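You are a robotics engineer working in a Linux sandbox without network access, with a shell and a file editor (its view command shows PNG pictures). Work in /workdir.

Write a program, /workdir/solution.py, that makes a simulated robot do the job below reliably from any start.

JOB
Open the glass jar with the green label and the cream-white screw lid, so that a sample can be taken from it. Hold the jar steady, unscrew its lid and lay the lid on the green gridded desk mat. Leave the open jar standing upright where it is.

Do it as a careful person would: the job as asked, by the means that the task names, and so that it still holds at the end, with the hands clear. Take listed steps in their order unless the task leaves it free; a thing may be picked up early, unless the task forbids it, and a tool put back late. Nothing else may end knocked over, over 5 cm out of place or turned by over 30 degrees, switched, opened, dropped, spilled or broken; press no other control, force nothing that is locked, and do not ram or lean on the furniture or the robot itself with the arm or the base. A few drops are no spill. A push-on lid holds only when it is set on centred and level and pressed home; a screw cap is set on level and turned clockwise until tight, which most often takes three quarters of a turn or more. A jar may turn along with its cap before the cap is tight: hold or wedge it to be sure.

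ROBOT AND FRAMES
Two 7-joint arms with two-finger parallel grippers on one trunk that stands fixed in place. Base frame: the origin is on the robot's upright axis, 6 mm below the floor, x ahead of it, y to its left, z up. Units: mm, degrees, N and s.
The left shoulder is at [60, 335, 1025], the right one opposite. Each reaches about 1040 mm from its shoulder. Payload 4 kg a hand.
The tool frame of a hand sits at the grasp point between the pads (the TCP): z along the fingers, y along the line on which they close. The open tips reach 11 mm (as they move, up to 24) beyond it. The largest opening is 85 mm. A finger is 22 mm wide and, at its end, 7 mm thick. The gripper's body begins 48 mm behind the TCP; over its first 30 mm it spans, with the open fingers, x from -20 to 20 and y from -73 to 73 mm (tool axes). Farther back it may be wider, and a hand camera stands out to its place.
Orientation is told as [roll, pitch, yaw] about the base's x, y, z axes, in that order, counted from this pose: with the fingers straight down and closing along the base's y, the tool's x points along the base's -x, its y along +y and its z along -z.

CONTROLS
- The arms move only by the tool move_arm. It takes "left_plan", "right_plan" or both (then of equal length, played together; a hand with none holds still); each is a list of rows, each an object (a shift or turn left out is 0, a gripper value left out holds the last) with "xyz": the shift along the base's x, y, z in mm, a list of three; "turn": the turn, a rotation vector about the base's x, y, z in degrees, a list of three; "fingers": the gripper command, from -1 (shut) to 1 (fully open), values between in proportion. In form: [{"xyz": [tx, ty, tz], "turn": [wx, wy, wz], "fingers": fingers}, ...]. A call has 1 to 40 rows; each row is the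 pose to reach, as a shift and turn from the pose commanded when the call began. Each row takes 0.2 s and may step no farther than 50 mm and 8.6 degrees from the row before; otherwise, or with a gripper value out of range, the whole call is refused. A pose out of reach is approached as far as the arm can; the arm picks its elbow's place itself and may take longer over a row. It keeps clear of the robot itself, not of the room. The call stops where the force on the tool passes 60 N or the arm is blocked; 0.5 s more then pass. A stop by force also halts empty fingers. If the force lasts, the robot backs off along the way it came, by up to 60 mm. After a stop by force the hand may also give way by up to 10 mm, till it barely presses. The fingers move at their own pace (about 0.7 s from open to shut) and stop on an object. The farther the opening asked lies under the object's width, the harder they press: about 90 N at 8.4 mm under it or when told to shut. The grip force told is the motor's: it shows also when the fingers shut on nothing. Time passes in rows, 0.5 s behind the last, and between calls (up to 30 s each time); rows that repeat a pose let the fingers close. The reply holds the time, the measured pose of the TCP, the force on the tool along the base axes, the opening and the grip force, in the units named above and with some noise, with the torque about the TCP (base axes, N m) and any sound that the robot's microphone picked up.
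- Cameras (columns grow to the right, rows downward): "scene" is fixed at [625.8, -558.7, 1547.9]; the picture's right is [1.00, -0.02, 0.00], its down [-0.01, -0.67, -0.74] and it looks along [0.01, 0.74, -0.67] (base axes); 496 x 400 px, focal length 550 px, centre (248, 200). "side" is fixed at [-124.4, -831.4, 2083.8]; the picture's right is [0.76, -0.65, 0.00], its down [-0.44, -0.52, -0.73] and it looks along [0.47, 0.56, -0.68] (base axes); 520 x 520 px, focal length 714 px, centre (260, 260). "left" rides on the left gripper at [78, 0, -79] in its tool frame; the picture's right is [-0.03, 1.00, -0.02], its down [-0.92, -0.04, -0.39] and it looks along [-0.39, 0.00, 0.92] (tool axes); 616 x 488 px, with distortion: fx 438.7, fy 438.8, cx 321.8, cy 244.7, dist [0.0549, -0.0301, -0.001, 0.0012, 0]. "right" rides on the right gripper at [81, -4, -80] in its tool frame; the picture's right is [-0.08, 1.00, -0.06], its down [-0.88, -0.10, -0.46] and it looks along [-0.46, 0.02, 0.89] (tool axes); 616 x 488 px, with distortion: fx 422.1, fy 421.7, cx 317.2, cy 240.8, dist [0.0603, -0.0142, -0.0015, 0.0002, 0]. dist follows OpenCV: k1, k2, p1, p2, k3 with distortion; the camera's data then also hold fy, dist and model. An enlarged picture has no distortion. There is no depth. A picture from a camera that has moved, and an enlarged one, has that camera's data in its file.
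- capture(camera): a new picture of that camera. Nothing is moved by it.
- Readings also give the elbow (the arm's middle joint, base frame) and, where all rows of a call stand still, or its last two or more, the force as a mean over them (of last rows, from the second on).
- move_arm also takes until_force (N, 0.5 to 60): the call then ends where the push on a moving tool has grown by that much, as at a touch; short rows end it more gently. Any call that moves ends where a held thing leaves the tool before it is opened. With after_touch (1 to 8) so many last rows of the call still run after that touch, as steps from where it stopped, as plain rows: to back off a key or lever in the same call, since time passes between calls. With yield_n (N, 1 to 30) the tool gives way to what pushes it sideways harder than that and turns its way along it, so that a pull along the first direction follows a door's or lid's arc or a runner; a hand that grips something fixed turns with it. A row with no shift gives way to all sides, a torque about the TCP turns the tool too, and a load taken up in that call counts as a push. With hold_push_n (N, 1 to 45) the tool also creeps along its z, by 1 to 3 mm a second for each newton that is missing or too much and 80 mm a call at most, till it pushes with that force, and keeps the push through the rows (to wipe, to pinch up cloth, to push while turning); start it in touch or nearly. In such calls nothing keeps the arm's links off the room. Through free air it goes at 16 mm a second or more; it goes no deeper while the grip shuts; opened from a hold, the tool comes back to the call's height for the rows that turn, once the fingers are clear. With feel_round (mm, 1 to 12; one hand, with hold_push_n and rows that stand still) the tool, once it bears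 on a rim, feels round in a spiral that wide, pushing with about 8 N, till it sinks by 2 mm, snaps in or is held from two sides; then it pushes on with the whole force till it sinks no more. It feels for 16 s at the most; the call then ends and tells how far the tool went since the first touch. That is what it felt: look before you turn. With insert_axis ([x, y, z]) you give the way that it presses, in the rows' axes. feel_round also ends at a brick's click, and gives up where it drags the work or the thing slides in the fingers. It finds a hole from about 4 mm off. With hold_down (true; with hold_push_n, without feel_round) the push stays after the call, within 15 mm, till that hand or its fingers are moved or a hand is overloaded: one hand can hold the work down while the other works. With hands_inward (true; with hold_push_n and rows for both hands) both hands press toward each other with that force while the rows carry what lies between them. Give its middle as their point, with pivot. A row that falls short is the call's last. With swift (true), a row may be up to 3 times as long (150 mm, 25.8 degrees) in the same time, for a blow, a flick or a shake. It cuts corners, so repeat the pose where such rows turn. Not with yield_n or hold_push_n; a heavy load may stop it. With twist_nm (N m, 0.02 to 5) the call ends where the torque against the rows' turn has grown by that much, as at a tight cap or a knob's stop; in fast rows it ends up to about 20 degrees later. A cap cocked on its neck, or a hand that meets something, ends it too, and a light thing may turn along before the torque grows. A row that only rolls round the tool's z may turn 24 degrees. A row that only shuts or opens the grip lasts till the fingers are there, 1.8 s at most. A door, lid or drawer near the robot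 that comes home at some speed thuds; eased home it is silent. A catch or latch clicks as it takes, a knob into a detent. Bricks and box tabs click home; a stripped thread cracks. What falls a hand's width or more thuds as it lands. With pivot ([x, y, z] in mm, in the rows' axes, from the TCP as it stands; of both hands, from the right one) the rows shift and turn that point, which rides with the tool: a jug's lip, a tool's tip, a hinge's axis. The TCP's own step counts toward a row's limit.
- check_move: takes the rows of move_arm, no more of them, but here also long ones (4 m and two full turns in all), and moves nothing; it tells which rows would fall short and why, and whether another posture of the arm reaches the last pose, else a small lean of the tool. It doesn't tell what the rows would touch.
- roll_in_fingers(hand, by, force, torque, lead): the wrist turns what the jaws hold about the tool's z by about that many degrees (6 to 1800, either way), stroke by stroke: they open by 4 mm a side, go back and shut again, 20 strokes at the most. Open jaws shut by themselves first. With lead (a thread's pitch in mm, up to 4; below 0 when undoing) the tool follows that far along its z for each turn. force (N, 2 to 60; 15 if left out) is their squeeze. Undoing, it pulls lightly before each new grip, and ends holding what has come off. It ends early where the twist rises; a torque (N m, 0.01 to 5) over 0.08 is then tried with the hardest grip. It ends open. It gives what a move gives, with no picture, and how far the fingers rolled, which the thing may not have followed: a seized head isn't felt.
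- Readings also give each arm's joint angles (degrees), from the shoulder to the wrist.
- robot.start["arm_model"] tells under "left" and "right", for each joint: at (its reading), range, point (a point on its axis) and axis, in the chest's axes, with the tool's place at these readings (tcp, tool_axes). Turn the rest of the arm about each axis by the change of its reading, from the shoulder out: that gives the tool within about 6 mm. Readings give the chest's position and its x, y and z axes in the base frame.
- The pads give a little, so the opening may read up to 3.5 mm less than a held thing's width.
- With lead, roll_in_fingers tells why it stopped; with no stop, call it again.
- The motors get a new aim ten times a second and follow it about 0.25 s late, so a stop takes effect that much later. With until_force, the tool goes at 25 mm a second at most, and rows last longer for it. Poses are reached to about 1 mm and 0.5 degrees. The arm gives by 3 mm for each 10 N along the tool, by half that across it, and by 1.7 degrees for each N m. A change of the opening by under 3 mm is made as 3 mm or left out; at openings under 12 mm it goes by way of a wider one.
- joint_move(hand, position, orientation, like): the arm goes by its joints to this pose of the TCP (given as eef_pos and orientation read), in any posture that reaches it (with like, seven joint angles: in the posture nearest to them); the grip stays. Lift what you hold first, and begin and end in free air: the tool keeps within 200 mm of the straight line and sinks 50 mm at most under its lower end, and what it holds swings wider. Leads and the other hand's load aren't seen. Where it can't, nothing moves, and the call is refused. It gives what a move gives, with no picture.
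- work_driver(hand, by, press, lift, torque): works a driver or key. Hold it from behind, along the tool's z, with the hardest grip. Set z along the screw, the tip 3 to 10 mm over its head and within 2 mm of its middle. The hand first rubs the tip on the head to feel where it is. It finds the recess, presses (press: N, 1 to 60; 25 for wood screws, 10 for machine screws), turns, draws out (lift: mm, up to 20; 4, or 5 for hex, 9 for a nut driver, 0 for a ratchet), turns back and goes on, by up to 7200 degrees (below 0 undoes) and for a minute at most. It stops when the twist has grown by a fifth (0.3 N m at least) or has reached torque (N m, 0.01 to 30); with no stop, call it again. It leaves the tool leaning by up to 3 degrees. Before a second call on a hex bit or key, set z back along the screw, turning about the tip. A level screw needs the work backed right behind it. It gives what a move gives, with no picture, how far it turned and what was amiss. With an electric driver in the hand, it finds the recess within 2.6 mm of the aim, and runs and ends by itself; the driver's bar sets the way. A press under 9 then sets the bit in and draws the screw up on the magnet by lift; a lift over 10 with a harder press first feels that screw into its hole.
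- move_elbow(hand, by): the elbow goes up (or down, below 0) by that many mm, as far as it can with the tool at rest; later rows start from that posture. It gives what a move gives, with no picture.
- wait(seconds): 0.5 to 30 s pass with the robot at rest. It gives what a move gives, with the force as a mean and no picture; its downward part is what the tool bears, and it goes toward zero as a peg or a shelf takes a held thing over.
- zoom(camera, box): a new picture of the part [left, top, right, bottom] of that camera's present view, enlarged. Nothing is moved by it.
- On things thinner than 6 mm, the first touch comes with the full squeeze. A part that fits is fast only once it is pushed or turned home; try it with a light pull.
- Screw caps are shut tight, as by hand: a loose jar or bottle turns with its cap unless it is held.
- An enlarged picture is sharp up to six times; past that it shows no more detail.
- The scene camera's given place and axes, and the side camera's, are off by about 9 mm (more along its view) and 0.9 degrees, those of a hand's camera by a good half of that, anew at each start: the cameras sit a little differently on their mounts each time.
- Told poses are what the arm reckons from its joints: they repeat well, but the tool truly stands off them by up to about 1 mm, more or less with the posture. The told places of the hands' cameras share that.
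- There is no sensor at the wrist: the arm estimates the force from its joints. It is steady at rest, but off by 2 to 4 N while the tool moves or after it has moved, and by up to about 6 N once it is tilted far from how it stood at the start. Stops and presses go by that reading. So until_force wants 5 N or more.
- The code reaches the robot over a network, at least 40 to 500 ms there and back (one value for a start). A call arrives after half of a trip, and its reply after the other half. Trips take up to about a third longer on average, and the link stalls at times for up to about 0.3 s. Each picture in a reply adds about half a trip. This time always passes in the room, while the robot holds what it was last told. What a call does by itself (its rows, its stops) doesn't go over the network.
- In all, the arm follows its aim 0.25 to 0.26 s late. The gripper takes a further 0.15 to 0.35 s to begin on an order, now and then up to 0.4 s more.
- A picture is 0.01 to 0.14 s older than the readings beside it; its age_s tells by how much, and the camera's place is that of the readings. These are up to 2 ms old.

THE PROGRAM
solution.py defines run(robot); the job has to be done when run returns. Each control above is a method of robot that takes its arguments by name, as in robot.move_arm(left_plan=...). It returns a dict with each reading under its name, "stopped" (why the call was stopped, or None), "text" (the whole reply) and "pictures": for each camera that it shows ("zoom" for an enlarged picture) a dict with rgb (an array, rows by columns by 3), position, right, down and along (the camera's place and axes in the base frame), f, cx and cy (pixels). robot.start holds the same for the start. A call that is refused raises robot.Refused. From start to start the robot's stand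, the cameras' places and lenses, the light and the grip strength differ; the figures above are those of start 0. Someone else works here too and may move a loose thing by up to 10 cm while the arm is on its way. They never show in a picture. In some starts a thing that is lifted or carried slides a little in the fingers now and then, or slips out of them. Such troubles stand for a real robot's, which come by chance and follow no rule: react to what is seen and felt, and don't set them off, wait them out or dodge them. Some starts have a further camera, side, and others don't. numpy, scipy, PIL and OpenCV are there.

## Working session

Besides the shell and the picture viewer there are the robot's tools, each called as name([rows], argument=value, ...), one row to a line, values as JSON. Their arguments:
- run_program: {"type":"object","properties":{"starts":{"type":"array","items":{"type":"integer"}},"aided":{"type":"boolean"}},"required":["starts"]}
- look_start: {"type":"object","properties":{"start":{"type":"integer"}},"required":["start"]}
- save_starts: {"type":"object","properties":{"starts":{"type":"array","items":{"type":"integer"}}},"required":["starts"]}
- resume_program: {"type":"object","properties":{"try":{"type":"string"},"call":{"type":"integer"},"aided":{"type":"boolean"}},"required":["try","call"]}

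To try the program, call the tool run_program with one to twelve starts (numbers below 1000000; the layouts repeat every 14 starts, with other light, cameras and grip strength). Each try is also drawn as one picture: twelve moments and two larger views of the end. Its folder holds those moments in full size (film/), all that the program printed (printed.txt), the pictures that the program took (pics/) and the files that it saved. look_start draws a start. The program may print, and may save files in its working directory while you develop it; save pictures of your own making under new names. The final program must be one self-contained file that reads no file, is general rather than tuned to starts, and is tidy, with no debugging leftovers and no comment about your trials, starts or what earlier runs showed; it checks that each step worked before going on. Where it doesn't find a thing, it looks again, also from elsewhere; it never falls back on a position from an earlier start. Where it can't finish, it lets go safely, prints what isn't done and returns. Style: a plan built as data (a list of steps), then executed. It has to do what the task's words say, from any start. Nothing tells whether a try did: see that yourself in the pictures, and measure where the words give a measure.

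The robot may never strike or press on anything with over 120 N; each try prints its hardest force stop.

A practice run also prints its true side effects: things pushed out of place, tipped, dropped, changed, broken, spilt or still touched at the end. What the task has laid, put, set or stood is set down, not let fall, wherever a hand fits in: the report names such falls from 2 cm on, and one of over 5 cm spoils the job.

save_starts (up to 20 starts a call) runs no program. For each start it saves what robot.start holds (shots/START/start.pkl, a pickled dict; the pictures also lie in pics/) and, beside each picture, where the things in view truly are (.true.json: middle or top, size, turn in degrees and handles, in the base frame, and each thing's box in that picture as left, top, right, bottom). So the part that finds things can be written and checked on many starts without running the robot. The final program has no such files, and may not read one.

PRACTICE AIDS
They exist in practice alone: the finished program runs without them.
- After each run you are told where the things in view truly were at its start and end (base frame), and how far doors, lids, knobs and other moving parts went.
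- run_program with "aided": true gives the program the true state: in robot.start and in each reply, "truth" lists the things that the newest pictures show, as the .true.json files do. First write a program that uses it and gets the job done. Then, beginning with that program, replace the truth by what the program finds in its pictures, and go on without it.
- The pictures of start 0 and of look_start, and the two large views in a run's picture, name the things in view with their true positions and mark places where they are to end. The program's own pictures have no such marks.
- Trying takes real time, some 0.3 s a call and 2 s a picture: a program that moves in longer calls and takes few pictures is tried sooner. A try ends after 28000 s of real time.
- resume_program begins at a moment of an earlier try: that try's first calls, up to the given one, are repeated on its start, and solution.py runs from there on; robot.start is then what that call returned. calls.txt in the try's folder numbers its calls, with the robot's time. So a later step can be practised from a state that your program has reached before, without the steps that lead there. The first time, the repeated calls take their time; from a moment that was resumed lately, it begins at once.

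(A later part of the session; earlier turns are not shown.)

```bash
cd /workdir && cat mk.sh sm.sh q.sh && cat src/a_head.py src/e_arm.py src/f_job.py
```

```text
cd /workdir; cat src/[a-y]_*.py > final.py; cat final.py src/z_debug.py > solution.py; python -c "import solution"
# brief log of a run
grep -vE "^#[0-9]+ [0-9E]|mounts" runs/$1/log.txt | sed -E "s/_outline \[[^]]*\]//; s/\[[0-9.]+, [0-9.]+, [0-9.]+\]//; s/\(array.*//" | tr -s ' ' | uniq -c | sed -E 's/^ *1 //' | cut -c1-170
grep -E "stopped|reach" runs/$1/log.txt | sed -E 's/ F \[.*ow [0-9.]+//' | tr -s ' '| cut -c1-190
grep -E "^#" runs/$1/log.txt | tr -s ' ' | sed -E 's/ F \[[^]]*\] Tz [^ ]+ w [^ ]+//; s/\|oF.*//; s/ \[[^]]*\] p / /' | awk -v a=$2 -v b=$3 'NR>=a && NR<=b'
"""Open the jar with the green label and lay its lid on the green desk mat.

The right hand holds the glass, the left hand unscrews the lid stroke by stroke
and sets it down. Lengths are in mm, angles in degrees, forces in N.
"""
import itertools
from contextlib import suppress
from dataclasses import dataclass, replace
from functools import cached_property
from typing import Callable

import cv2
import numpy as np
from scipy import ndimage
from scipy.optimize import least_squares
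from scipy.spatial import cKDTree
from scipy.spatial.transform import Rotation

UP = np.array([0.0, 0.0, 1.0])
FINGERS_DOWN = np.diag([-1.0, 1.0, -1.0])


class Failure(Exception):
    """A step could not be completed."""


def ramp(value, low, high):
    """Rises from 0 at `low` to 1 at `high`."""
    return np.clip((value - low) / (high - low), 0, 1)


def level(heading):
    """Horizontal unit vector(s) for the heading(s)."""
    a = np.radians(heading)
    return np.stack([np.cos(a), np.sin(a), 0 * a], -1)


def bearing(vector):
    return np.degrees(np.arctan2(vector[..., 1], vector[..., 0]))


def grid(xs, ys, zs):
    return np.stack(np.meshgrid(xs, ys, zs, indexing="ij"), -1).astype(float)


# ---------------------------------------------------------------- the arms

OPEN = 85.0           # widest opening
HAND_LENGTH = 310.0   # wrist to grasp point
WRIST_REACH = 721.0   # shoulder to wrist, with the elbow still a little bent


def tool_axes(heading, dip, roll=180):
    """Fingers pointing along `heading`, `dip` below the horizontal; the default roll puts the camera on top."""
    aim = Rotation.from_euler("ZY", [heading, dip - 90], degrees=True).as_matrix()
    return aim @ FINGERS_DOWN @ Rotation.from_euler("z", roll, degrees=True).as_matrix()


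def tip_length(opening):
    """How far the fingertips reach beyond the grasp point."""
    return 11 + 0.37 * (OPEN - opening)


def box_points(*sides):
    return grid(*[np.linspace(a, b, int(abs(b - a) / 6) + 2) for a, b in sides]).reshape(-1, 3)


class Arm:
    """One arm with its gripper and camera. A pose is a pair of grasp point and tool axes."""

    def __init__(self, robot, side, readings, mount):
        self.robot, self.side, self.readings, self.mount = robot, side, readings, mount
        self.outward = 1 if side == "left" else -1
        self.shoulder = np.array([60.0, 335.0 * self.outward, 1025.0])
        self.point, self.axes = self.measured()
        self.camera = (self.look().told_position - self.point) @ self.axes

    def measured(self):
        turn = Rotation.from_euler("xyz", self.readings[f"{self.side}_orientation"], degrees=True)
        return np.array(self.readings[f"{self.side}_eef_pos"], float), turn.as_matrix() @ FINGERS_DOWN

    @property
    def opening(self):
        return self.readings[f"{self.side}_width"]

    @property
    def force(self):
        return np.array(self.readings[f"{self.side}_ft_force"], float)

    def look(self):
        picture = self.robot.capture(camera=self.side)["pictures"][self.side]
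        return View(picture, self.mount, self.measured()[1])

    def heading_to(self, point):
        return bearing(point - self.shoulder)

    def reaches(self, point, axes):
        return np.linalg.norm(point - HAND_LENGTH * axes[:, 2] - self.shoulder) <= WRIST_REACH

    def shape(self, opening):
        """Points that fill the hand, in tool axes."""
        half, tip = opening / 2, tip_length(opening)
        finger = np.vstack([box_points((-11, 11), (half, half + 7), (tip - 8, tip)),
                            box_points((-11, 11), (half, half + 13), (tip - 37, tip - 8)),
                            box_points((-14, 14), (half, half + 31), (tip - 54, tip - 42)),
                            box_points((-14, 14), (50, max(68, half + 27)), (-90, tip - 54)),
                            box_points((-19, 19), (13, half + 12), (-75, tip - 38))])
        return np.vstack([finger, finger * [1, -1, 1],
                          box_points((-15, 15), (-42, 42), (-98, -48)),                     # palm
                          box_points((-34, 34), (-34, 34), (-200, -98)),                    # body
                          box_points((-55, -30), (-20, 20), (-118, -82)),                   # connector
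                          box_points((30, 78), (-46, 46), (-165, -138)),                    # bracket
                          box_points((-16, 18), (-13, 13), (-32, -1)) + self.camera])

    def command(self, rows, **options):
        """Plays the rows; tells whether they ran to their end."""
        reply = self.robot.move_arm(**{f"{self.side}_plan": rows}, **options)
        self.readings.update(reply)
        if reply["stopped"] or any(f"{self.side} hand out of reach" in key for key in reply):
            self.point, self.axes = self.measured()
            return False
        return True

    def path(self, poses, pace, turn_pace):
        """Straight lines through the poses, in steps no longer than the paces."""
        path = []
        for (start, start_axes), (end, end_axes) in zip([(self.point, self.axes), *poses], poses):
            turn = Rotation.from_matrix(end_axes @ start_axes.T).as_rotvec(degrees=True)
            count = int(max(np.linalg.norm(end - start) / pace, np.linalg.norm(turn) / turn_pace)) + 1
            path += [(start + t * (end - start), Rotation.from_rotvec(t * turn, degrees=True).as_matrix() @ start_axes)
                     for t in np.arange(1, count + 1) / count]
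        return path

    def try_move(self, *poses, pace=30, turn_pace=7, **options):
        """Goes through the poses; tells whether it arrived."""
        path = self.path(poses, pace, turn_pace)
        for first in range(0, len(path), 40):
            part = path[first:first + 40]
            rows = [{"xyz": (point - self.point).tolist(),
                     "turn": Rotation.from_matrix(axes @ self.axes.T).as_rotvec(degrees=True).tolist()}
                    for point, axes in part]
            if not self.command(rows, **options):
                return False
            self.point, self.axes = part[-1]
        return True

    def move(self, *poses, **options):
        if not self.try_move(*poses, **options) and np.linalg.norm(self.point - poses[-1][0]) > 3:
            raise Failure(f"the {self.side} hand could not get to its place")

    def travel(self, *poses, **options):
        """A longer move through free air, in legs, so that the elbow never swings out toward the furniture."""
        for leg in self.path(poses, 120, 12):
            self.move(leg, **options)
            self.raise_elbow()

    def raise_elbow(self):
        sideways = level(self.heading_to(self.point - HAND_LENGTH * self.axes[:, 2]) + 90 * self.outward)
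        if (self.readings[f"{self.side}_elbow"] - self.shoulder) @ sideways > 35:
            self.readings.update(self.robot.move_elbow(hand=self.side, by=150))

    def shift(self, by, **options):
        return self.try_move((self.point + by, self.axes), **options)

    def settle(self):
        """Takes out what the free hand stands off its commanded place."""
        error = self.point - self.measured()[0]
        if 0.7 < np.linalg.norm(error) < 30:
            self.command([{"xyz": error.tolist()}])

    def grip(self, opening):
        self.command([{"fingers": float(np.clip(2 * opening / OPEN - 1, -1, 1))}])


# ---------------------------------------------------------------- the job

HOLD_DIP = 12        # the holding hand comes in nearly level, which keeps its camera off the lid
GUARD = 12           # push at which an approach is broken off
TOUCH = 6            # push that counts as a touch
LIFT = 24            # takes the lid clear of the jar's neck
THREAD_PITCH = 5.0   # rise of the lid in a turn, roughly


class Job:
    def __init__(self, robot):
        self.robot = robot
        self.mounts = np.zeros((2, 6))
        readings = dict(robot.start)
        self.turner = Arm(robot, "left", readings, self.mounts[0])
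        self.holder = Arm(robot, "right", readings, self.mounts[1])
        self.arms = self.turner, self.holder
        self.clear_height = np.clip(max(arm.point[2] for arm in self.arms), 1100, 1180)
        self.views = []
        self.lid = self.jar = self.desk = None
        self.jar_width = None      # as gripped, while the jar is held
        self.lid_lifted = False    # the lid hangs in the turning hand

    # Looking

    def look(self, *arms):
        views = [arm.look() for arm in arms]
        self.views += views
        return views

    def lookout(self, arm, heading=0, dip=65, roll=0):
        return np.array([540, 150 * arm.outward, self.clear_height]), tool_axes(heading, dip, roll)

    def slant_view(self, arm, swing, dip, distance):
        axes = tool_axes(arm.heading_to(self.jar.top) + swing, dip)
        return self.jar.top - distance * axes[:, 2], axes

    def survey(self, swing=0):
        """Pictures of the jar and its surroundings from both hands, which stay well clear of it."""
        heading = self.turner.heading_to(self.jar.top) + swing
        self.turner.travel((self.jar.top - 140 * level(heading) + 120 * UP, tool_axes(heading, 55)))
        self.holder.travel(self.slant_view(self.holder, 25 + swing, 35, 180))
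        return self.look(*self.arms)

    def find_jar(self):
        """Finds the jar roughly, from high over the desk."""
        places = grid(np.arange(450, 1150, 8), np.arange(-500, 500, 8), np.arange(720, 1120, 8))
        self.look(*self.arms)
        for heading, dip in (0, 62), (-15, 55), (15, 55):
            for arm in self.arms:
                arm.move(self.lookout(arm, heading - 8 * arm.outward, dip))
            views = self.look(*self.arms) + [View(self.robot.capture(camera="scene")["pictures"]["scene"])]
            top, votes = next(search(views, places, jar_likeness, USUAL_LID_RADIUS, slack=2))
            if votes > 1.4:
                self.jar = Cylinder(*top + 10 * UP, USUAL_LID_RADIUS, USUAL_JAR_HEIGHT)
                return
        raise Failure("no jar with a green label and a white lid was seen")

    def turn_cameras_up(self):
        """Rolls both hands half round, with pictures on the way for the calibration."""
        for arm in self.arms:
            for roll in 60, 120, 180:
                arm.move(self.lookout(arm, roll=-roll * arm.outward), turn_pace=8.4)
                self.look(arm)

    def measure(self):
        """Measures lid, jar and desk from close by."""
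        around = np.arange(-140, 141, 4)
        for swing in 0, 10, 20:
            self.turner.move(self.slant_view(self.turner, 15 - swing, 42, 200))
            views = self.look(self.turner) + self.survey(swing)
            calibrate(self.views[-18:], self.mounts)
            places = self.jar.top + grid(around, around, around[20:-20])
            top, votes = next(search(views, places, jar_likeness, USUAL_LID_RADIUS, slack=1))
            lid, support = measure_lid(views, top)
            if votes > 1.4 and support > 0.72:
                rough = replace(lid, radius=1.17 * lid.radius, height=USUAL_JAR_HEIGHT)
                self.lid, self.jar = lid, fit_outline(views, rough, body_outline, radius=4, height=30)[0]
                self.desk = Desk(views, self.jar)
                return
        raise Failure("the jar could not be measured")

    def follow_jar(self):
        """Looks whether the jar still stands where it stood; returns by how much it has moved."""
        views, around = self.look(*self.arms), np.arange(-150, 151, 3)
        lid, support = fit_outline(views, self.lid, lid_outline, x=5, y=5)
        if support < 0.65:
            top, votes = next(search(views, lid.top + grid(around, around, [0]), jar_likeness, lid.radius, slack=1))
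            lid, support = fit_outline(views, replace(lid, x=top[0], y=top[1]), lid_outline, x=15, y=15)
            if votes < 0.6 or support < 0.6:
                raise Failure("the jar has gone from view")
        moved = np.linalg.norm(lid.top - self.lid.top)
        self.lid, self.jar = lid, replace(self.jar, x=lid.x, y=lid.y)
        return moved

    # Holding the jar

    def hold_pose(self, back=0, up=0):
        """Round the glass, from as far to the right as the arm reaches, which leaves room for the other hand.

        A jar wider than the hand opens is taken between the fingertips, just short of its middle.
        """
        radius = self.jar.radius
        short = (tip_length(min(2 * radius, OPEN)) - np.interp(radius, [41, 42], [5, 1])
                 + np.sqrt(max(radius ** 2 - 42 ** 2, 0)))
        middle = self.jar.top - 0.4 * self.jar.height * UP
        for heading in self.holder.heading_to(middle) + np.arange(39, -1, -1):
            point, axes = middle - short * level(heading), tool_axes(heading, HOLD_DIP)
            if self.holder.reaches(point, axes):
                return point - back * level(heading) + up * UP, axes
        raise Failure("the jar is out of reach")

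    def hold_jar(self):
        arm = self.holder
        arm.travel(self.hold_pose(back=130, up=100))
        self.follow_jar()
        arm.travel(self.hold_pose(back=130, up=100), self.hold_pose(back=60, up=35))
        if self.follow_jar() > 8:
            raise Failure("the jar has been moved")
        arm.move(self.hold_pose(back=30), until_force=GUARD)
        arm.settle()
        arm.try_move(self.hold_pose(), pace=4, until_force=TOUCH)
        arm.grip(0)
        self.jar_width = arm.opening
        if not -12 < arm.opening - 2 * self.jar.radius < 4:
            raise Failure("the hand did not close on the jar")

    def release_jar(self):
        arm = self.holder
        if self.jar_width is not None:
            arm.grip(OPEN)
            self.jar_width = None
        if arm.point[2] < self.jar.z + 20:
            backward = -level(bearing(arm.axes[:, 2]))
            arm.move((arm.point + 30 * backward + 5 * UP, arm.axes),
                     (self.jar.top + 140 * backward + 60 * UP, arm.axes), pace=15)

    # Unscrewing

    @property
    def lid_opening(self):
        return min(2 * self.lid.radius + 11, OPEN)

    def holds_lid(self):
        return abs(self.turner.opening - 2 * self.lid.radius + 1) < 5

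    def lid_pose(self, heading, dip, tips_above=0.0):
        """Pads on both sides of the lid, their lowest corners `tips_above` its lower edge."""
        sine, cosine = np.sin(np.radians(dip)), np.cos(np.radians(dip))
        height = tip_length(2 * self.lid.radius) * sine + 11 * cosine + tips_above - self.lid.height
        return self.lid.top + height * UP - 3 * level(heading), tool_axes(heading, dip)

    def free_headings(self, dip, rise):
        """Headings at which the lid on the jar can be taken and raised, clear of the other hand and the desk's back."""
        point, axes = self.holder.measured()
        other = cKDTree(point + self.holder.shape(self.holder.opening) @ axes.T)
        hand, straight = self.turner.shape(self.lid_opening), self.turner.heading_to(self.lid.top)
        headings = []
        for heading in np.arange(max(self.desk.rightward - 3, straight - 35), straight + 25):
            point, axes = self.lid_pose(heading, dip)
            points = [point + height * UP for height in np.linspace(0, rise, 3)]
            if any(other.query(p + hand @ axes.T, distance_upper_bound=4)[0].min() < 4 for p in points):
                break
            if all(self.turner.reaches(p, axes) for p in points):
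                headings.append(heading)
        return headings

    def refit_lid(self):
        """Measures the lid on the jar anew; tells whether it is there."""
        lid, support = fit_outline(self.look(*self.arms), self.lid, lid_outline, x=7, y=7, z=5)
        if support > 0.45:
            self.lid, self.jar = lid, replace(self.jar, x=lid.x, y=lid.y)
        return support > 0.45

    def grip_lid(self):
        self.turner.settle()
        self.turner.grip(0)
        if not self.holds_lid():
            raise Failure("the hand did not close on the lid")

    def lid_gives(self):
        """Pulls lightly on the lid: while it is on its thread, it holds the hand back."""
        arm, pull = self.turner, 6
        before = arm.measured()[0][2]
        arm.shift(pull * UP, pace=3)
        followed = arm.measured()[0][2] - before
        arm.shift(-pull * UP, pace=3)
        return followed > 0.6 * pull

    def unscrew_lid(self):
        """Swings the hand round the lid's axis, stroke by stroke, until the lid can be lifted off."""
        arm = self.turner
        dip, headings = max(((dip, self.free_headings(dip, 12)) for dip in (25, 20)),
                            key=lambda option: min(len(option[1]), 35) + 0.2 * option[0])
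        if len(headings) < 8:
            raise Failure("there is no room to turn the lid")
        first, last = max(headings[0], headings[-1] - 38), headings[-1]
        arm.travel((self.lid.top + 90 * UP - 50 * level(last), tool_axes(last, dip)), self.lid_pose(first, dip, 45))
        if not self.refit_lid():
            raise Failure("the lid is not where it should be")
        arm.grip(self.lid_opening)
        arm.move(self.lid_pose(first, dip, 30), self.lid_pose(first, dip), until_force=GUARD)
        for _ in range(int(900 / (last - first))):
            if self.holder.opening < self.jar_width - 4:
                raise Failure("the jar is slipping from the holding hand")
            self.grip_lid()
            self.lid.z += THREAD_PITCH * (last - first) / 360
            arm.move(self.lid_pose(last, dip), turn_pace=4)
            gives = self.lid_gives()
            arm.grip(self.lid_opening)
            arm.move(self.lid_pose(first, dip))
            arm.raise_elbow()
            if gives and self.lift_lid():
                return
        raise Failure("the lid does not come off")

    def lift_lid(self):
        """Takes the loose lid as steeply as the arm can, so that the hand will clear the desk, and lifts it."""
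        arm, turning = self.turner, (self.turner.point, self.turner.axes)
        self.refit_lid()
        for dip in range(60, 19, -2):
            headings = self.free_headings(dip, LIFT + 4)
            if len(headings) >= 3:
                break
        else:
            raise Failure("there is no room to lift the lid")
        pose = self.lid_pose(headings[-3], dip, 2.5)
        arm.move(pose, turn_pace=5)
        arm.raise_elbow()
        self.grip_lid()
        if arm.shift(LIFT * UP, pace=2, until_force=TOUCH + 2) or not self.holds_lid():
            self.lid.z += LIFT
            self.lid_lifted = self.holds_lid()
            return True
        arm.move(pose, pace=3)
        arm.grip(self.lid_opening)
        arm.move(turning)
        return False

    # Laying the lid down

    def clears_jar(self, points):
        beside = points[points[:, 2] < self.jar.z + 8] - self.jar.top
        return (np.hypot(beside[:, 0], beside[:, 1]) > self.jar.radius + 5).all()

    def choose_spot(self):
        """The place and pose that put most of the held lid on bare mat, with the hand clear of things nearby."""
        arm, desk, lid = self.turner, self.desk, self.lid
        share = desk.share_on_mat(lid.radius) * (desk.room > lid.radius + 2.5)
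        worth = share + 0.002 * np.minimum(desk.room - lid.radius, 10)
        peaks = (share > 0.52) & (worth > ndimage.maximum_filter(worth, 5) - 0.002)
        hand, best = arm.shape(self.lid_opening), (-np.inf, None, None)
        for heading in desk.rightward + np.arange(0, 70, 6):
            turn = Rotation.from_euler("z", heading - bearing(arm.axes[:, 2]), degrees=True).as_matrix()
            axes, offset = turn @ arm.axes, turn @ (arm.point - lid.top) + lid.height * UP
            for place, value in zip(desk.places[peaks], worth[peaks]):
                if value > best[0] and arm.reaches(place + offset, axes):
                    points = place + offset + hand @ axes.T
                    value -= 0.002 * desk.crowding(points) + 0.0005 * abs(heading - arm.heading_to(place))
                    if value > best[0] and self.clears_jar(points):
                        best = value, place, (place + offset, axes)
        if best[1] is None:
            raise Failure("there is no free spot on the mat within reach")
        return best[1:]

    def touch_down(self, point, axes):
        """Lowers the held lid until it bears on something; returns how far above `point` that is."""
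        if self.turner.try_move((point + 14 * UP, axes), pace=4, until_force=TOUCH):
            if self.turner.try_move((point - 12 * UP, axes), pace=1, until_force=TOUCH):
                raise Failure("the lid met nothing to lie on")
        return self.turner.point[2] - point[2]

    def lay_lid(self):
        arm, hover = self.turner, 30
        if not self.lid_lifted:
            self.fetch_lid()
        spot, (point, axes) = self.choose_spot()
        start = arm.point
        self.lid = replace(self.lid, x=spot[0], y=spot[1], z=spot[2] + self.lid.height + hover)
        arm.travel((np.r_[point[:2], start[2]], axes), pace=15, turn_pace=5)
        arm.move((point + hover * UP, axes), until_force=GUARD)
        self.release_jar()
        arm.settle()

        # The lid may have slid along the pads on the way.
        forward = level(bearing(axes[:, 2]))
        seen, support = fit_outline(self.look(*self.arms), self.lid, lid_outline, x=10, y=10, z=8)
        if support > 0.7:
            slid = seen.top - self.lid.top
            point = point - (slid @ forward) * forward - slid[2] * UP

        # If it stops too high, its rim has caught on the edge of what lies next to the spot.
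        for back in 0, 3, 6, 1:
            if not self.holds_lid():
                raise Failure("the lid has slipped from the hand")
            gap = self.touch_down(point - back * forward, axes)
            if gap < 5:
                break
        if gap > 15 or not self.holds_lid():
            raise Failure("the lid could not be set down")
        self.let_go_of_lid()
        self.find_lid()
        on_mat = self.desk.at(self.desk.share_on_mat(self.lid.radius), self.lid.top[None])[0]
        if on_mat < 0.5 or self.lid.z - self.lid.height > self.desk.z + 5:
            raise Failure("the lid does not lie flat on the mat")

    def let_go_of_lid(self):
        arm = self.turner
        if arm.opening < self.lid_opening - 3:
            arm.grip(self.lid_opening)
        self.lid_lifted = False
        if arm.point[2] < self.jar.z + 45:
            arm.shift((self.jar.z + 50 - arm.point[2]) * UP, pace=12)

    def find_lid(self):
        """Finds the lid lying on the desk, or fallen back onto the jar."""
        around, resting = np.arange(-300, 301, 4), self.desk.z + self.lid.height
        places = grid(self.jar.x + around, self.jar.y + around, [resting - 6, resting + 4, self.jar.z])
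        for swing in 0, 15, 30:
            views = self.survey(swing)
            for top, votes in itertools.islice(search(views, places, lid_likeness, self.lid.radius, slack=0), 8):
                rough = Cylinder(*top, self.lid.radius, self.lid.height)
                lid, support = fit_outline(views, rough, lid_outline, x=16, y=16, z=12)
                if votes > 0.5 and support > 0.7:
                    self.lid = lid
                    return
        raise Failure("the lid is nowhere to be seen")

    def fetch_lid(self):
        """Picks the lid up from where it lies."""
        arm = self.turner
        self.withdraw()
        self.find_lid()
        hand, options = arm.shape(self.lid_opening), []
        for dip, heading in itertools.product(range(70, 39, -5), self.desk.rightward + np.arange(0, 130, 6)):
            point, axes = self.lid_pose(heading, dip, 2.5)
            above, points = np.r_[point[:2], self.jar.z + 45], point + hand @ axes.T
            if arm.reaches(point, axes) and arm.reaches(above, axes) and self.clears_jar(points[points[:, 2] < self.jar.z - 15]):
                cost = self.desk.crowding(points) + abs(dip - 58) + 0.2 * abs(heading - arm.heading_to(point))
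                options.append((cost, point, above, axes))
        if not options:
            raise Failure("the lid lies out of reach")
        _, point, above, axes = min(options, key=lambda option: option[0])
        arm.travel((above, axes))
        arm.move((point, axes), until_force=GUARD)
        self.grip_lid()
        self.lid_lifted = True
        self.lid.z += above[2] - arm.point[2]
        arm.move((above, axes), pace=15)

    def check_jar(self):
        """The jar stands upright where it stood."""
        for swing in 0, 15:
            if fit_outline(self.survey(swing), self.jar, body_outline, x=12, y=12)[1] > 0.7:
                return
        raise Failure("the jar is not seen standing in its place")

    # Ways out

    def withdraw(self):
        """Lets go of lid and jar; a lid that hangs in the hand is first lowered onto what is under it."""
        if self.desk is None:
            return
        if self.lid_lifted and self.holds_lid():
            self.turner.shift((self.desk.z + 10 - self.turner.point[2]) * UP, pace=2, until_force=TOUCH)
        self.let_go_of_lid()
        self.release_jar()


@dataclass
class Step:
    name: str
    action: Callable[[Job], None]
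    retry_from: str = ""   # the step to take up again if this one fails


PLAN = [
    Step("find the jar", Job.find_jar),
    Step("turn the hand cameras up", Job.turn_cameras_up),
    Step("measure jar and mat", Job.measure, retry_from="measure jar and mat"),
    Step("hold the jar steady", Job.hold_jar, retry_from="measure jar and mat"),
    Step("unscrew the lid", Job.unscrew_lid, retry_from="measure jar and mat"),
    Step("lay the lid on the mat", Job.lay_lid, retry_from="lay the lid on the mat"),
    Step("see that the jar stands in its place", Job.check_jar),
]


def run(robot):
    job, names = Job(robot), [step.name for step in PLAN]
    number, retries = 0, 6
    while number < len(PLAN):
        step = PLAN[number]
        try:
            step.action(job)
            number += 1
        except (Failure, robot.Refused) as trouble:
            print(f"Could not {step.name}: {trouble}.")
            with suppress(Failure, robot.Refused):
                job.withdraw()
            if not (step.retry_from and retries):
                print(f"Not done: {'; '.join(names[number:])}.")
                return
            number, retries = names.index(step.retry_from), retries - 1
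    print("Done: the jar stands open and its lid lies on the mat.")
```

```bash
cd /workdir && cat src/z_debug.py && sh sm.sh 010_start52 | head -50 && cat kin.py
```

```text
# ======== development only
import pickle, traceback
np.set_printoptions(suppress=True, precision=1, linewidth=250)
_LOG=[];_T={};_JOB=[];_N=[0]
def _log(*a): _LOG.append(' '.join(str(x) for x in a))
def _tr(n):
    t=_T.get(n)
    return None if t is None else (np.r_[t['centre'][:2],t['foot_top_z'][1]],t['size'],t['yaw'],t['tilt'])
class _Spy:
    def __init__(s,r): s.r=r;s.start=r.start;s.Refused=r.Refused
    def __getattr__(s,n):
        def f(**k):
            r=getattr(s.r,n)(**k);_N[0]+=1
            if r.get('pictures'):
                for t in r.get('truth') or []: _T[t['name']]=t
            if n=='move_arm':
                a='left' if 'left_plan' in k else 'right';o='left' if a=='right' else 'right';rows=k[a+'_plan'];g=lambda q:np.array(r[a+'_'+q])
                ex={q:v for q,v in r.items() if not q.startswith(('left_','right_','chest','left joints','right joints')) and q not in('text','truth','pictures','t','stops so far') and v}
                _log(f"#{_N[0]} {r['t']:.1f} {a[0]} n{len(rows)}",'grip %.0f'%((rows[-1]['fingers']+1)*42.5) if 'fingers' in rows[-1] else np.array(rows[-1]['xyz']),'p',g('eef_pos'),'F',g('ft_force'),'Tz',g('wrist_torque')[2],'w',g('width'),'q',g('joint angles').round().astype(int),'e',g('elbow').round().astype(int),'|oF',np.array(r[o+'_ft_force']),'ow',r[o+'_width'],ex or '')
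            if n=='move_elbow': a=k['hand'];_log(f'#{_N[0]} ELBOW',a,r[a+'_eef_pos'],'q',np.round(r[a+'_joint angles']).astype(int),'e',np.round(r[a+'_elbow']),r['stopped'] or '')
            return r
        return f
_fit=fit_outline
def fit_outline(views,shape,outline,**free):
    s,q=_fit(views,shape,outline,**free);t=_tr('lid' if outline is lid_outline else 'mayonnaise jar')
    _log(f'  FIT#{_N[0]}',outline.__name__,list(free),s.top,np.array([2*s.radius,s.height]),'moved',s.top-shape.top,'q %.2f'%q,*(('err',s.top-t[0],*t[1:]) if t else ()));return s,q
_search=search
def search(*a,**k):
    for p,v in _search(*a,**k): _log('  SEARCH',p,'%.2f'%v);yield p,v
_init=Job.__init__
def _i(s,r): _JOB.append(s);_init(s,r)
Job.__init__=_i
def _wrap(name):
    f=getattr(Job,name)
    def g(s,*a,**k):
        r=f(s,*a,**k)
        if name=='free_headings':
            if r:_log('  HEAD',a,round(r[0]),round(r[-1]))
        elif name=='choose_spot': _log('  SPOT',r[0],'heading %.0f'%bearing(r[1][1][:,2]),'desk %.1f'%s.desk.rightward,'share',s.desk.at(s.desk.share_on_mat(s.lid.radius),r[0][None])*100,_tr('gridded desk mat'))
        else: _log('  '+name,r)
        return r
    setattr(Job,name,g)
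for _n in('free_headings','choose_spot','lid_gives','touch_down'): _wrap(_n)
_fi=Failure.__init__
def _f(s,*a): _log('  FAILURE',*a);Exception.__init__(s,*a)
Failure.__init__=_f
_run=run
def run(robot):
    try: _run(_Spy(robot))
    except Exception: print(traceback.format_exc()[-900:])
    j=_JOB[0];_log('mounts',j.mounts.ravel().round(2).tolist())
    open('log.txt','w').write('\n'.join(_LOG)+'\n')
    pickle.dump(dict(mounts=j.mounts,truth=_T,views=[dict(rgb=v.rgb,position=v.told_position,right=v.told_axes[:,0],down=v.told_axes[:,1],along=v.told_axes[:,2],f=v.focal[0],fy=v.focal[1],cx=v.centre[0]+.5,cy=v.centre[1]+.5,dist=v.distortion,tool=v.tool,arm=int(np.shares_memory(v.mount,j.mounts[1]))) for v in j.views]),open('d.pkl','wb'))
 SEARCH [874. 44. 904.] 2.78
 SEARCH [898. 44. 878.] 2.74
 FIT#37 lid [892.5 44.7 901.9] [67.2 17. ] moved [-5.5 0.7 23.9] q 0.91 err [-1.5 -1.3 0.9] -41.0 0
 FIT#37 lid [892.6 44.7 901.5] [67.5 15.8] moved [ 0.1 0. -0.4] q 0.91 err [-1.4 -1.3 0.5] -41.0 0
 FIT#37 lid [892.6 44.6 901.7] [67.3 17. ] moved [-5.4 0.6 8.7] q 0.91 err [-1.4 -1.4 0.7] -41.0 0
 FIT#37 lid [892.6 44.6 901.2] [67.5 15.6] moved [ 0. 0. -0.5] q 0.91 err [-1.4 -1.4 0.2] -41.0 0
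 FIT#37 lid [892.6 44.6 901.6] [67.2 17. ] moved [-5.4 0.6 -6.4] q 0.91 err [-1.4 -1.4 0.6] -41.0 0
 FIT#37 lid [892.6 44.6 901.1] [67.5 15.6] moved [ 0. 0. -0.5] q 0.91 err [-1.4 -1.4 0.1] -41.0 0
 FIT#37 body [892.6 44.7 901.5] [ 80.1 121.3] moved [0. 0. 0.] q 0.98 err [-1.4 -1.3 3.5] -41.0 0
 FIT#45 lid [892.5 44.7 901.5] [67.5 15.8] moved [-0.1 0.1 0. ] q 0.94 err [-1.5 -1.3 0.5] -41.0 0
 FIT#49 lid [892.3 45. 901.5] [67.5 15.8] moved [-0.3 0.3 0. ] q 0.95 err [-1.7 -1. 0.5] -41.0 0
 HEAD (25, 12) -43 -18
 HEAD (20, 12) -43 -17
 FIT#63 lid [892.2 46.4 900.9] [67.5 15.8] moved [-0.1 1.4 -0.6] q 0.96 err [-0.8 -1.6 -0.1] -40.0 0
      2  lid_gives False
 FAILURE the left hand could not get to its place
 SEARCH [896.2 46.4 877.5] 2.69
 FIT#93 lid [892.5 46.6 902.6] [67.2 17. ] moved [-3.7 0.2 25.1] q 0.91 err [-0.5 -1.4 0.6] 10.0 0
 FIT#93 lid [892.5 46.6 902.4] [67.2 16.7] moved [ 0.1 -0. -0.2] q 0.91 err [-0.5 -1.4 0.4] 10.0 0
 FIT#93 lid [892.5 46.5 902.7] [67.2 17. ] moved [-3.7 0.1 10.2] q 0.91 err [-0.5 -1.5 0.7] 10.0 0
 FIT#93 lid [892.5 46.5 902.6] [67.2 17.1] moved [ 0.1 0. -0. ] q 0.91 err [-0.5 -1.5 0.6] 10.0 0
 FIT#93 lid [892.4 46.5 902.8] [67.1 17. ] moved [-3.8 0.1 -4.7] q 0.91 err [-0.6 -1.5 0.8] 10.0 0
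 FIT#93 lid [892.6 46.6 901.8] [67.7 15.7] moved [ 0.2 0.1 -1. ] q 0.91 err [-0.4 -1.4 -0.2] 10.0 0
 FIT#93 body [892.5 46.5 902.6] [ 80.6 124.8] moved [0. 0. 0.] q 0.99 err [-0.5 -1.5 4.6] -40.0 0
 FIT#98 lid [892.7 46.5 902.6] [67.2 17.1] moved [ 0.2 -0. 0. ] q 0.93 err [-0.3 -1.5 0.6] 10.0 0
 FIT#102 lid [892.5 46.4 902.6] [67.2 17.1] moved [-0.2 -0.1 0. ] q 0.94 err [-0.5 -1.6 0.6] 10.0 0
 HEAD (25, 12) -44 -19
 HEAD (20, 12) -44 -17
 FIT#116 lid [892.7 47.1 901.9] [67.2 17.1] moved [ 0.2 0.7 -0.7] q 0.87 err [-0.3 -0.9 -0.1] 10.0 0
      8  lid_gives False
 lid_gives True
 FIT#184 lid [893. 46.5 904.5] [67.2 17.1] moved [ 0.3 -0.5 -0.8] q 0.86 err [-0. -1.5 0.5] -105.0 0
 HEAD (54, 28) -32 -32
 HEAD (52, 28) -40 -31
 SPOT [799.5 120. 773.3] heading -41 desk -40.9 share [79.4] 
 FIT#193 lid [799.8 119.3 821. ] [67.2 17.1] moved [ 0.3 -0.7 0.6] q 0.87 err [-0.2 -1.7 1. ] -113.0 0
 touch_down -1.8410178692176942
 SEARCH [789. 114.5 784.4] 2.00
 FIT#204 lid [798. 119.5 789.9] [67.2 17.1] moved [9. 5. 5.5] q 1.00 err [-1. -1.5 1.9] -113.0 0
 FIT#208 body [892.5 47.3 902.6] [ 80.6 124.8] moved [-0.5 0.7 0. ] q 0.99 err [-0.5 -0.7 4.6] -40.0 0
#79 99.9 l n4 [0.7 1.1 0. ] p [888.3 45.7 902.6] (left hand)': 'the arm was blocked (forearm on something outside); the commanded pose is now the measured one'}
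#195 283.2 l n27 [ 0. 0. -26.] p [796.3 122.4 794. ] (left hand)': "the force on the tool changed by as much as was asked; the commanded pose now lies on the row's line, as far along as the 
from tools import *
from base import tool_axes,heading,UP
from scipy.spatial.transform import Rotation as Rot
from scipy.optimize import least_squares
from scipy.spatial import cKDTree
AM=load(0)['arm_model'];CH=np.array([0,0,1024.7])
def fk(side,q):
    m=AM[side];R=np.eye(3);t=np.zeros(3);pts=[]
    for a,p,qi,q0 in zip(m['axis'],m['point'],q,m['at']):
        p=np.array(p);pts.append(R@p+t+CH)
        Ri=Rot.from_rotvec(np.array(a)*np.radians(qi-q0)).as_matrix()
        t=R@(p-Ri@p)+t;R=R@Ri
    return R@np.array(m['tcp'])+t+CH,R@np.array(m['tool_axes']).T,pts
def ik(side,p,R,q0,q3=None):
    def f(q):
        pp,RR,_=fk(side,q)
        r=np.r_[pp-p,5*Rot.from_matrix(RR@R.T).as_rotvec(degrees=True),.01*(q-q0)]
        return r if q3 is None else np.r_[r,q[2]-q3]
    s=least_squares(f,np.array(q0,float));return s.x,np.abs(s.fun[:6]).max()
def box(x,y,z,st=4):
    g=np.meshgrid(*[np.linspace(a,b,int(abs(b-a)/st)+2) for a,b in(x,y,z)]);return np.stack(g,-1).reshape(-1,3)
def bar(a,b,r,xh):
    a=np.array(a,float);b=np.array(b,float);n=np.array([a[1]-b[1],b[0]-a[0]]);n/=np.linalg.norm(n)
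    P=[a+(b-a)*t+n*s for t in np.linspace(0,1,int(np.linalg.norm(b-a)/3)+2) for s in(-r,0,r)]+[e+r*np.array([np.cos(t),np.sin(t)]) for e in(a,b) for t in np.arange(0,6.28,.5)]
    return np.array([[x,*p] for p in P for x in np.linspace(-xh,xh,7)])
def hand(w):
    h=w/2;dz=(85-w)*.37
    f=np.vstack([box((-11,11),(h,h+7),(-26+dz,11+dz)),box((-9,9),(h,h+13),(-26+dz,5+dz)),bar((h+8,-30+dz),(h+26,-37+dz),6,14),bar((h+26,-37+dz),(62,-85+dz),6,14),bar((h+8,-30+dz),(13,-72),7,19.5)])
    b=box((-38,38),(-38,38),(-310,-98),5);b=b[np.hypot(b[:,0],b[:,1])<39]
    c=box((-13,13),(-13,13),(-24,0))@Rot.from_euler('y',-25,degrees=True).as_matrix().T+[76,0,-84]
    return np.vstack([f,f*[1,-1,1],b,box((-15,15),(-25,25),(-98,-47)),box((-15,15),(-42,42),(-98,-70)),box((-54,-30),(-20,20),(-118,-82)),c,box((30,78),(-46,46),(-165,-138))])
```

```bash
cd /workdir && sh q.sh 010_start52 40 110 | cut -c1-170
```

```text
#60 ELBOW left [875.3, 51.5, 962.8] q [ 5 55 -12 71 73 -17 -53] e [ 402. 305. 1269.] 
#61 74.0 l n2 [889.6 46.2 947.9] q [ 5 60 -7 61 93 -28 -72] e [ 422 301 1238] 
#64 75.6 l n1 grip 79 p [889.6 46.9 948. ] q [ 5 60 -6 61 94 -29 -72] e [ 422 302 1237] 
#65 78.0 l n3 [889.8 47.8 902.5] q [ 4 64 -9 62 88 -28 -63] e [ 437 309 1211] 
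#66 78.8 l n1 [890.6 49.5 902.6] q [ 4 64 -9 61 88 -28 -63] e [ 437 310 1211] 
#67 80.7 l n1 grip 0 p [889.9 49. 902. ] q [ 4 64 -9 62 87 -28 -62] e [ 437 310 1211] 
#68 82.9 l n7 [889.3 48.1 902.8] q [ 27 59 16 73 18 -18 -30] e [ 386 171 1237] 
#69 84.1 l n3 [889.1 48.4 902.8] q [ 27 59 16 73 18 -18 -30] e [ 387 172 1238] 
#70 85.3 l n3 [889.2 47.9 902.7] q [ 27 59 16 73 18 -18 -30] e [ 387 171 1237] 
#71 86.5 l n1 grip 79 p [889.5 47.7 903. ] q [ 27 59 16 73 18 -18 -30] e [ 386 171 1237] 
#72 88.8 l n4 [890.7 50.1 902.7] q [ -2 66 -22 61 97 -20 -62] e [ 442 347 1201] 
#73 ELBOW left [890.2, 49.1, 902.6] q [ 1 64 -16 62 91 -24 -61] e [ 439. 328. 1207.] 
#74 91.7 l n1 grip 0 p [889.7 49.1 903. ] q [ 1 64 -16 62 92 -24 -62] e [ 439 328 1207] 
#75 93.8 l n7 [889.1 48.1 903.5] q [ 26 59 14 73 16 -18 -26] e [ 389 178 1239] 
#76 95.0 l n3 [889.2 48.4 903.6] q [ 25 59 13 73 16 -17 -26] e [ 389 180 1240] 
#77 96.2 l n3 [889.3 48.1 903.6] q [ 26 59 14 73 16 -18 -26] e [ 389 179 1239] 
#78 97.5 l n1 grip 79 p [889.5 47.9 903.5] q [ 26 59 14 73 16 -18 -26] e [ 389 178 1239] 
#79 99.9 l n4 [888.3 45.7 902.6] q [-15 82 -73 61 75 14 0] e [ 459 449 1089] 
#80 101.5 l n5 [888.3 46.9 950.6] q [-16 78 -75 60 71 18 2] e [ 454 449 1115] 
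#81 102.7 r n1 grip 85 p [888.9 39. 853. ] q [ 7 86 -4 30 -90 53 114] e [ 477 -284 1055] 
#82 105.9 r n13 [829.6 -78.4 961.8] q [ -5 65 -7 61 -89 60 124] e [ 438 -368 1206] 
#83 108.5 l n7 [ 743.7 57.8 1034.2] q [ 26 34 -6 80 50 29 -62] e [ 276 232 1373] 
#85 109.8 l n2 [ 752.7 75.9 1027. ] q [ 12 37 -21 74 39 34 -39] e [ 307 283 1362] 
#86 ELBOW left [752.5, 75.6, 1027.2] q [ 17 36 -11 75 29 32 -32] e [ 296. 263. 1366.] 
#87 112.3 l n2 [ 760.7 93.7 1019.9] q [ 7 40 -23 67 23 42 -14] e [ 328 303 1348] 
#88 ELBOW left [760.7, 93.3, 1020.1] q [14 38 -9 67 8 40 -5] e [ 315. 273. 1355.] 
#89 114.6 r n2 [819.4 -74.3 974.9] q [ -1 57 -3 68 -88 52 119] e [ 412 -341 1256] 
#90 115.6 r n2 [808.1 -69.1 989.5] q [ 4 50 2 72 -83 45 108] e [ 381 -311 1296] 
#91 116.7 r n2 [ 797.3 -65.1 1004.2] q [ 11 45 8 72 -73 41 92] e [ 353 -277 1322] 
#94 128.6 r n2 [808.8 -68. 987. ] q [ 4 50 1 72 -83 45 108] e [ 383 -313 1294] 
#95 129.6 r n2 [820.3 -71.9 970.3] q [ -1 57 -4 68 -88 52 119] e [ 414 -344 1252] 
#96 130.7 r n2 [832. -75.4 952.8] q [ -5 66 -7 60 -89 60 124] e [ 442 -366 1198] 
#99 131.9 r n1 [831.9 -75.3 952.6] q [ -5 66 -7 60 -89 59 124] e [ 442 -366 1198] 
#100 133.3 r n4 [863.7 -12.8 887.3] q [ 1 77 -8 47 -90 55 122] e [ 469 -327 1122] 
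#103 136.1 r n2 [876.5 14.5 852.9] q [ 4 83 -8 38 -89 54 120] e [ 477 -307 1077] 
#104 136.9 r n1 [875.6 11.5 852.1] q [ 4 83 -8 39 -89 54 120] e [ 477 -309 1078] 
#105 139.1 r n8 [889.1 38.7 852.7] q [ 6 86 -6 30 -88 52 114] e [ 478 -288 1054] 
#106 141.2 r n1 grip 0 p [888.9 38.6 851.8] q [ 6 86 -6 30 -88 52 114] e [ 478 -288 1054] 
#107 142.4 l n2 [ 788.2 82. 1010.5] q [16 38 -5 76 11 19 -9] e [ 312 264 1355] 
#108 143.4 l n2 [ 816.2 72. 1001.2] q [ 22 41 4 83 11 -3 -14] e [ 319 234 1342] 
#109 144.5 l n2 [844.9 61.2 991.5] q [ 27 47 13 86 5 -23 -14] e [ 339 193 1309] 
#110 145.8 l n2 [860.1 57.3 975.8] q [ 14 51 -2 82 25 -24 -18] e [ 377 258 1292] 
#111 147.0 l n2 [875.3 53.5 960.4] q [ -1 58 -23 74 48 -18 -20] e [ 414 340 1253] 
#112 ELBOW left [875.3, 53.3, 960.6] q [ 2 57 -18 74 50 -20 -26] e [ 410. 325. 1258.] 
#113 149.6 l n2 [890.8 48.2 945.5] q [ -4 64 -26 63 91 -22 -56] e [ 435 361 1213] 
#114 ELBOW left [890.3, 48.7, 945.6] q [ 4 61 -8 64 80 -31 -57] e [ 427. 311. 1229.] 
#117 152.2 l n1 grip 78 p [890.3 49. 945.3] q [ 4 61 -8 64 80 -31 -57] e [ 428 312 1229] 
#118 154.6 l n3 [890.9 50.2 899.8] q [ 3 65 -9 64 74 -32 -49] e [ 442 314 1201] 
#119 155.4 l n1 [890.8 48.9 900.7] q [ 3 65 -9 64 74 -32 -50] e [ 442 313 1201] 
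#120 158.1 l n1 grip 0 p [890. 49.1 900.7] q [ 3 65 -9 64 74 -32 -49] e [ 441 313 1202] 
#121 160.2 l n7 [888.7 47.2 900.9] q [ 28 61 16 76 4 -25 -18] e [ 389 164 1228] 
#122 161.4 l n3 [889.3 47.7 904.1] q [ 28 60 16 76 4 -25 -18] e [ 388 164 1230] 
#123 162.6 l n3 [889.5 47.3 901.1] q [ 28 61 16 76 4 -25 -18] e [ 389 164 1228] 
#124 165.0 l n1 grip 78 p [889.5 47.3 898.9] q [ 28 61 16 75 4 -25 -18] e [ 390 164 1227] 
#125 167.8 l n4 [890.3 48. 901.1] q [ 2 66 -13 63 76 -30 -48] e [ 443 325 1199] 
#126 ELBOW left [890.3, 48.1, 901.5] q [ 8 65 2 64 69 -38 -53] e [ 437. 280. 1204.] 
#127 170.0 l n1 [890.3 49.5 901.5] q [ 8 65 2 64 69 -38 -53] e [ 437 281 1205] 
#128 171.9 l n1 grip 0 p [890.4 49.2 902. ] q [ 8 65 2 64 70 -38 -53] e [ 437 281 1204] 
#129 173.9 l n7 [889.4 48.5 902.4] q [ 30 61 20 76 7 -26 -24] e [ 384 151 1225] 
#130 175.1 l n3 [889.6 48.6 903.7] q [ 30 61 20 76 8 -25 -25] e [ 384 152 1227] 
#131 176.2 l n3 [889.8 48.1 902.1] q [ 30 61 20 76 8 -26 -24] e [ 384 151 1225] 
#132 178.0 l n1 grip 78 p [889.8 48.2 902.4] q [ 30 61 20 76 8 -26 -24] e [ 384 151 1225] 
#133 179.8 l n4 [890.5 49.9 901.4] q [ 7 65 -1 64 71 -36 -52] e [ 438 290 1205] 
#134 180.6 l n1 [890.3 48.8 902.7] q [ 7 65 -1 64 71 -36 -52] e [ 438 289 1205] 
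#135 182.5 l n1 grip 0 p [890.5 48.6 902.5] q [ 7 65 -1 64 71 -36 -52] e [ 438 290 1205] 
#136 184.4 l n7 [889.6 48.2 903. ] q [ 29 61 19 76 6 -26 -22] e [ 385 154 1226] 
#137 185.6 l n3 [890.1 48. 905.1] q [ 29 61 19 76 6 -25 -22] e [ 384 155 1228] 
#138 186.8 l n3 [890.2 47.5 903. ] q [ 29 61 19 76 6 -25 -22] e [ 385 154 1226] 
#139 188.4 l n1 grip 78 p [890.2 47.5 903.3] q [ 29 61 19 76 6 -25 -22] e [ 385 154 1226] 
#140 190.2 l n4 [890.6 48.9 902.8] q [ 6 65 -4 64 72 -34 -51] e [ 439 299 1205] 
#141 192.1 l n1 grip 0 p [890.2 48.8 903.3] q [ 6 65 -4 64 72 -34 -51] e [ 439 299 1205] 
```

```bash
cd /workdir && sed -n 60,70p runs/010_start52/calls.txt | cut -c1-150; cat > exp1.py <<'EOF'
import numpy as np
def run(robot):
    def swing(by,n):
        r=robot.move_arm(left_plan=[{"turn":[0,0,by*(i+1)/n]} for i in range(n)])
        return r
    def show(t,r): print(t,np.round(r['left_joint angles']).astype(int).tolist(),round(r['left_elbow'][1]),r['stopped'] or '')
    show('s',robot.start)
    for nf,nb in (7,7),(7,7),(7,12),(7,12),(12,12),(12,12),(4,12),(4,7),(7,25):
        a=swing(25,nf);b=swing(-25,nb)
        show((nf,nb,round(a['left_joint angles'][2]),round(a['left_joint angles'][5])),b)
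        if b['left_joint angles'][2]<-14: show('E',robot.move_elbow(hand='left',by=150))
EOF
cp exp1.py solution.py
```

```text
60 73.0 s move_elbow
61 74.0 s move_arm
62 74.1 s capture
63 74.2 s capture
64 75.6 s move_arm
65 78.0 s move_arm
66 78.8 s move_arm
67 80.7 s move_arm
68 82.9 s move_arm
69 84.1 s move_arm
70 85.3 s move_arm
```

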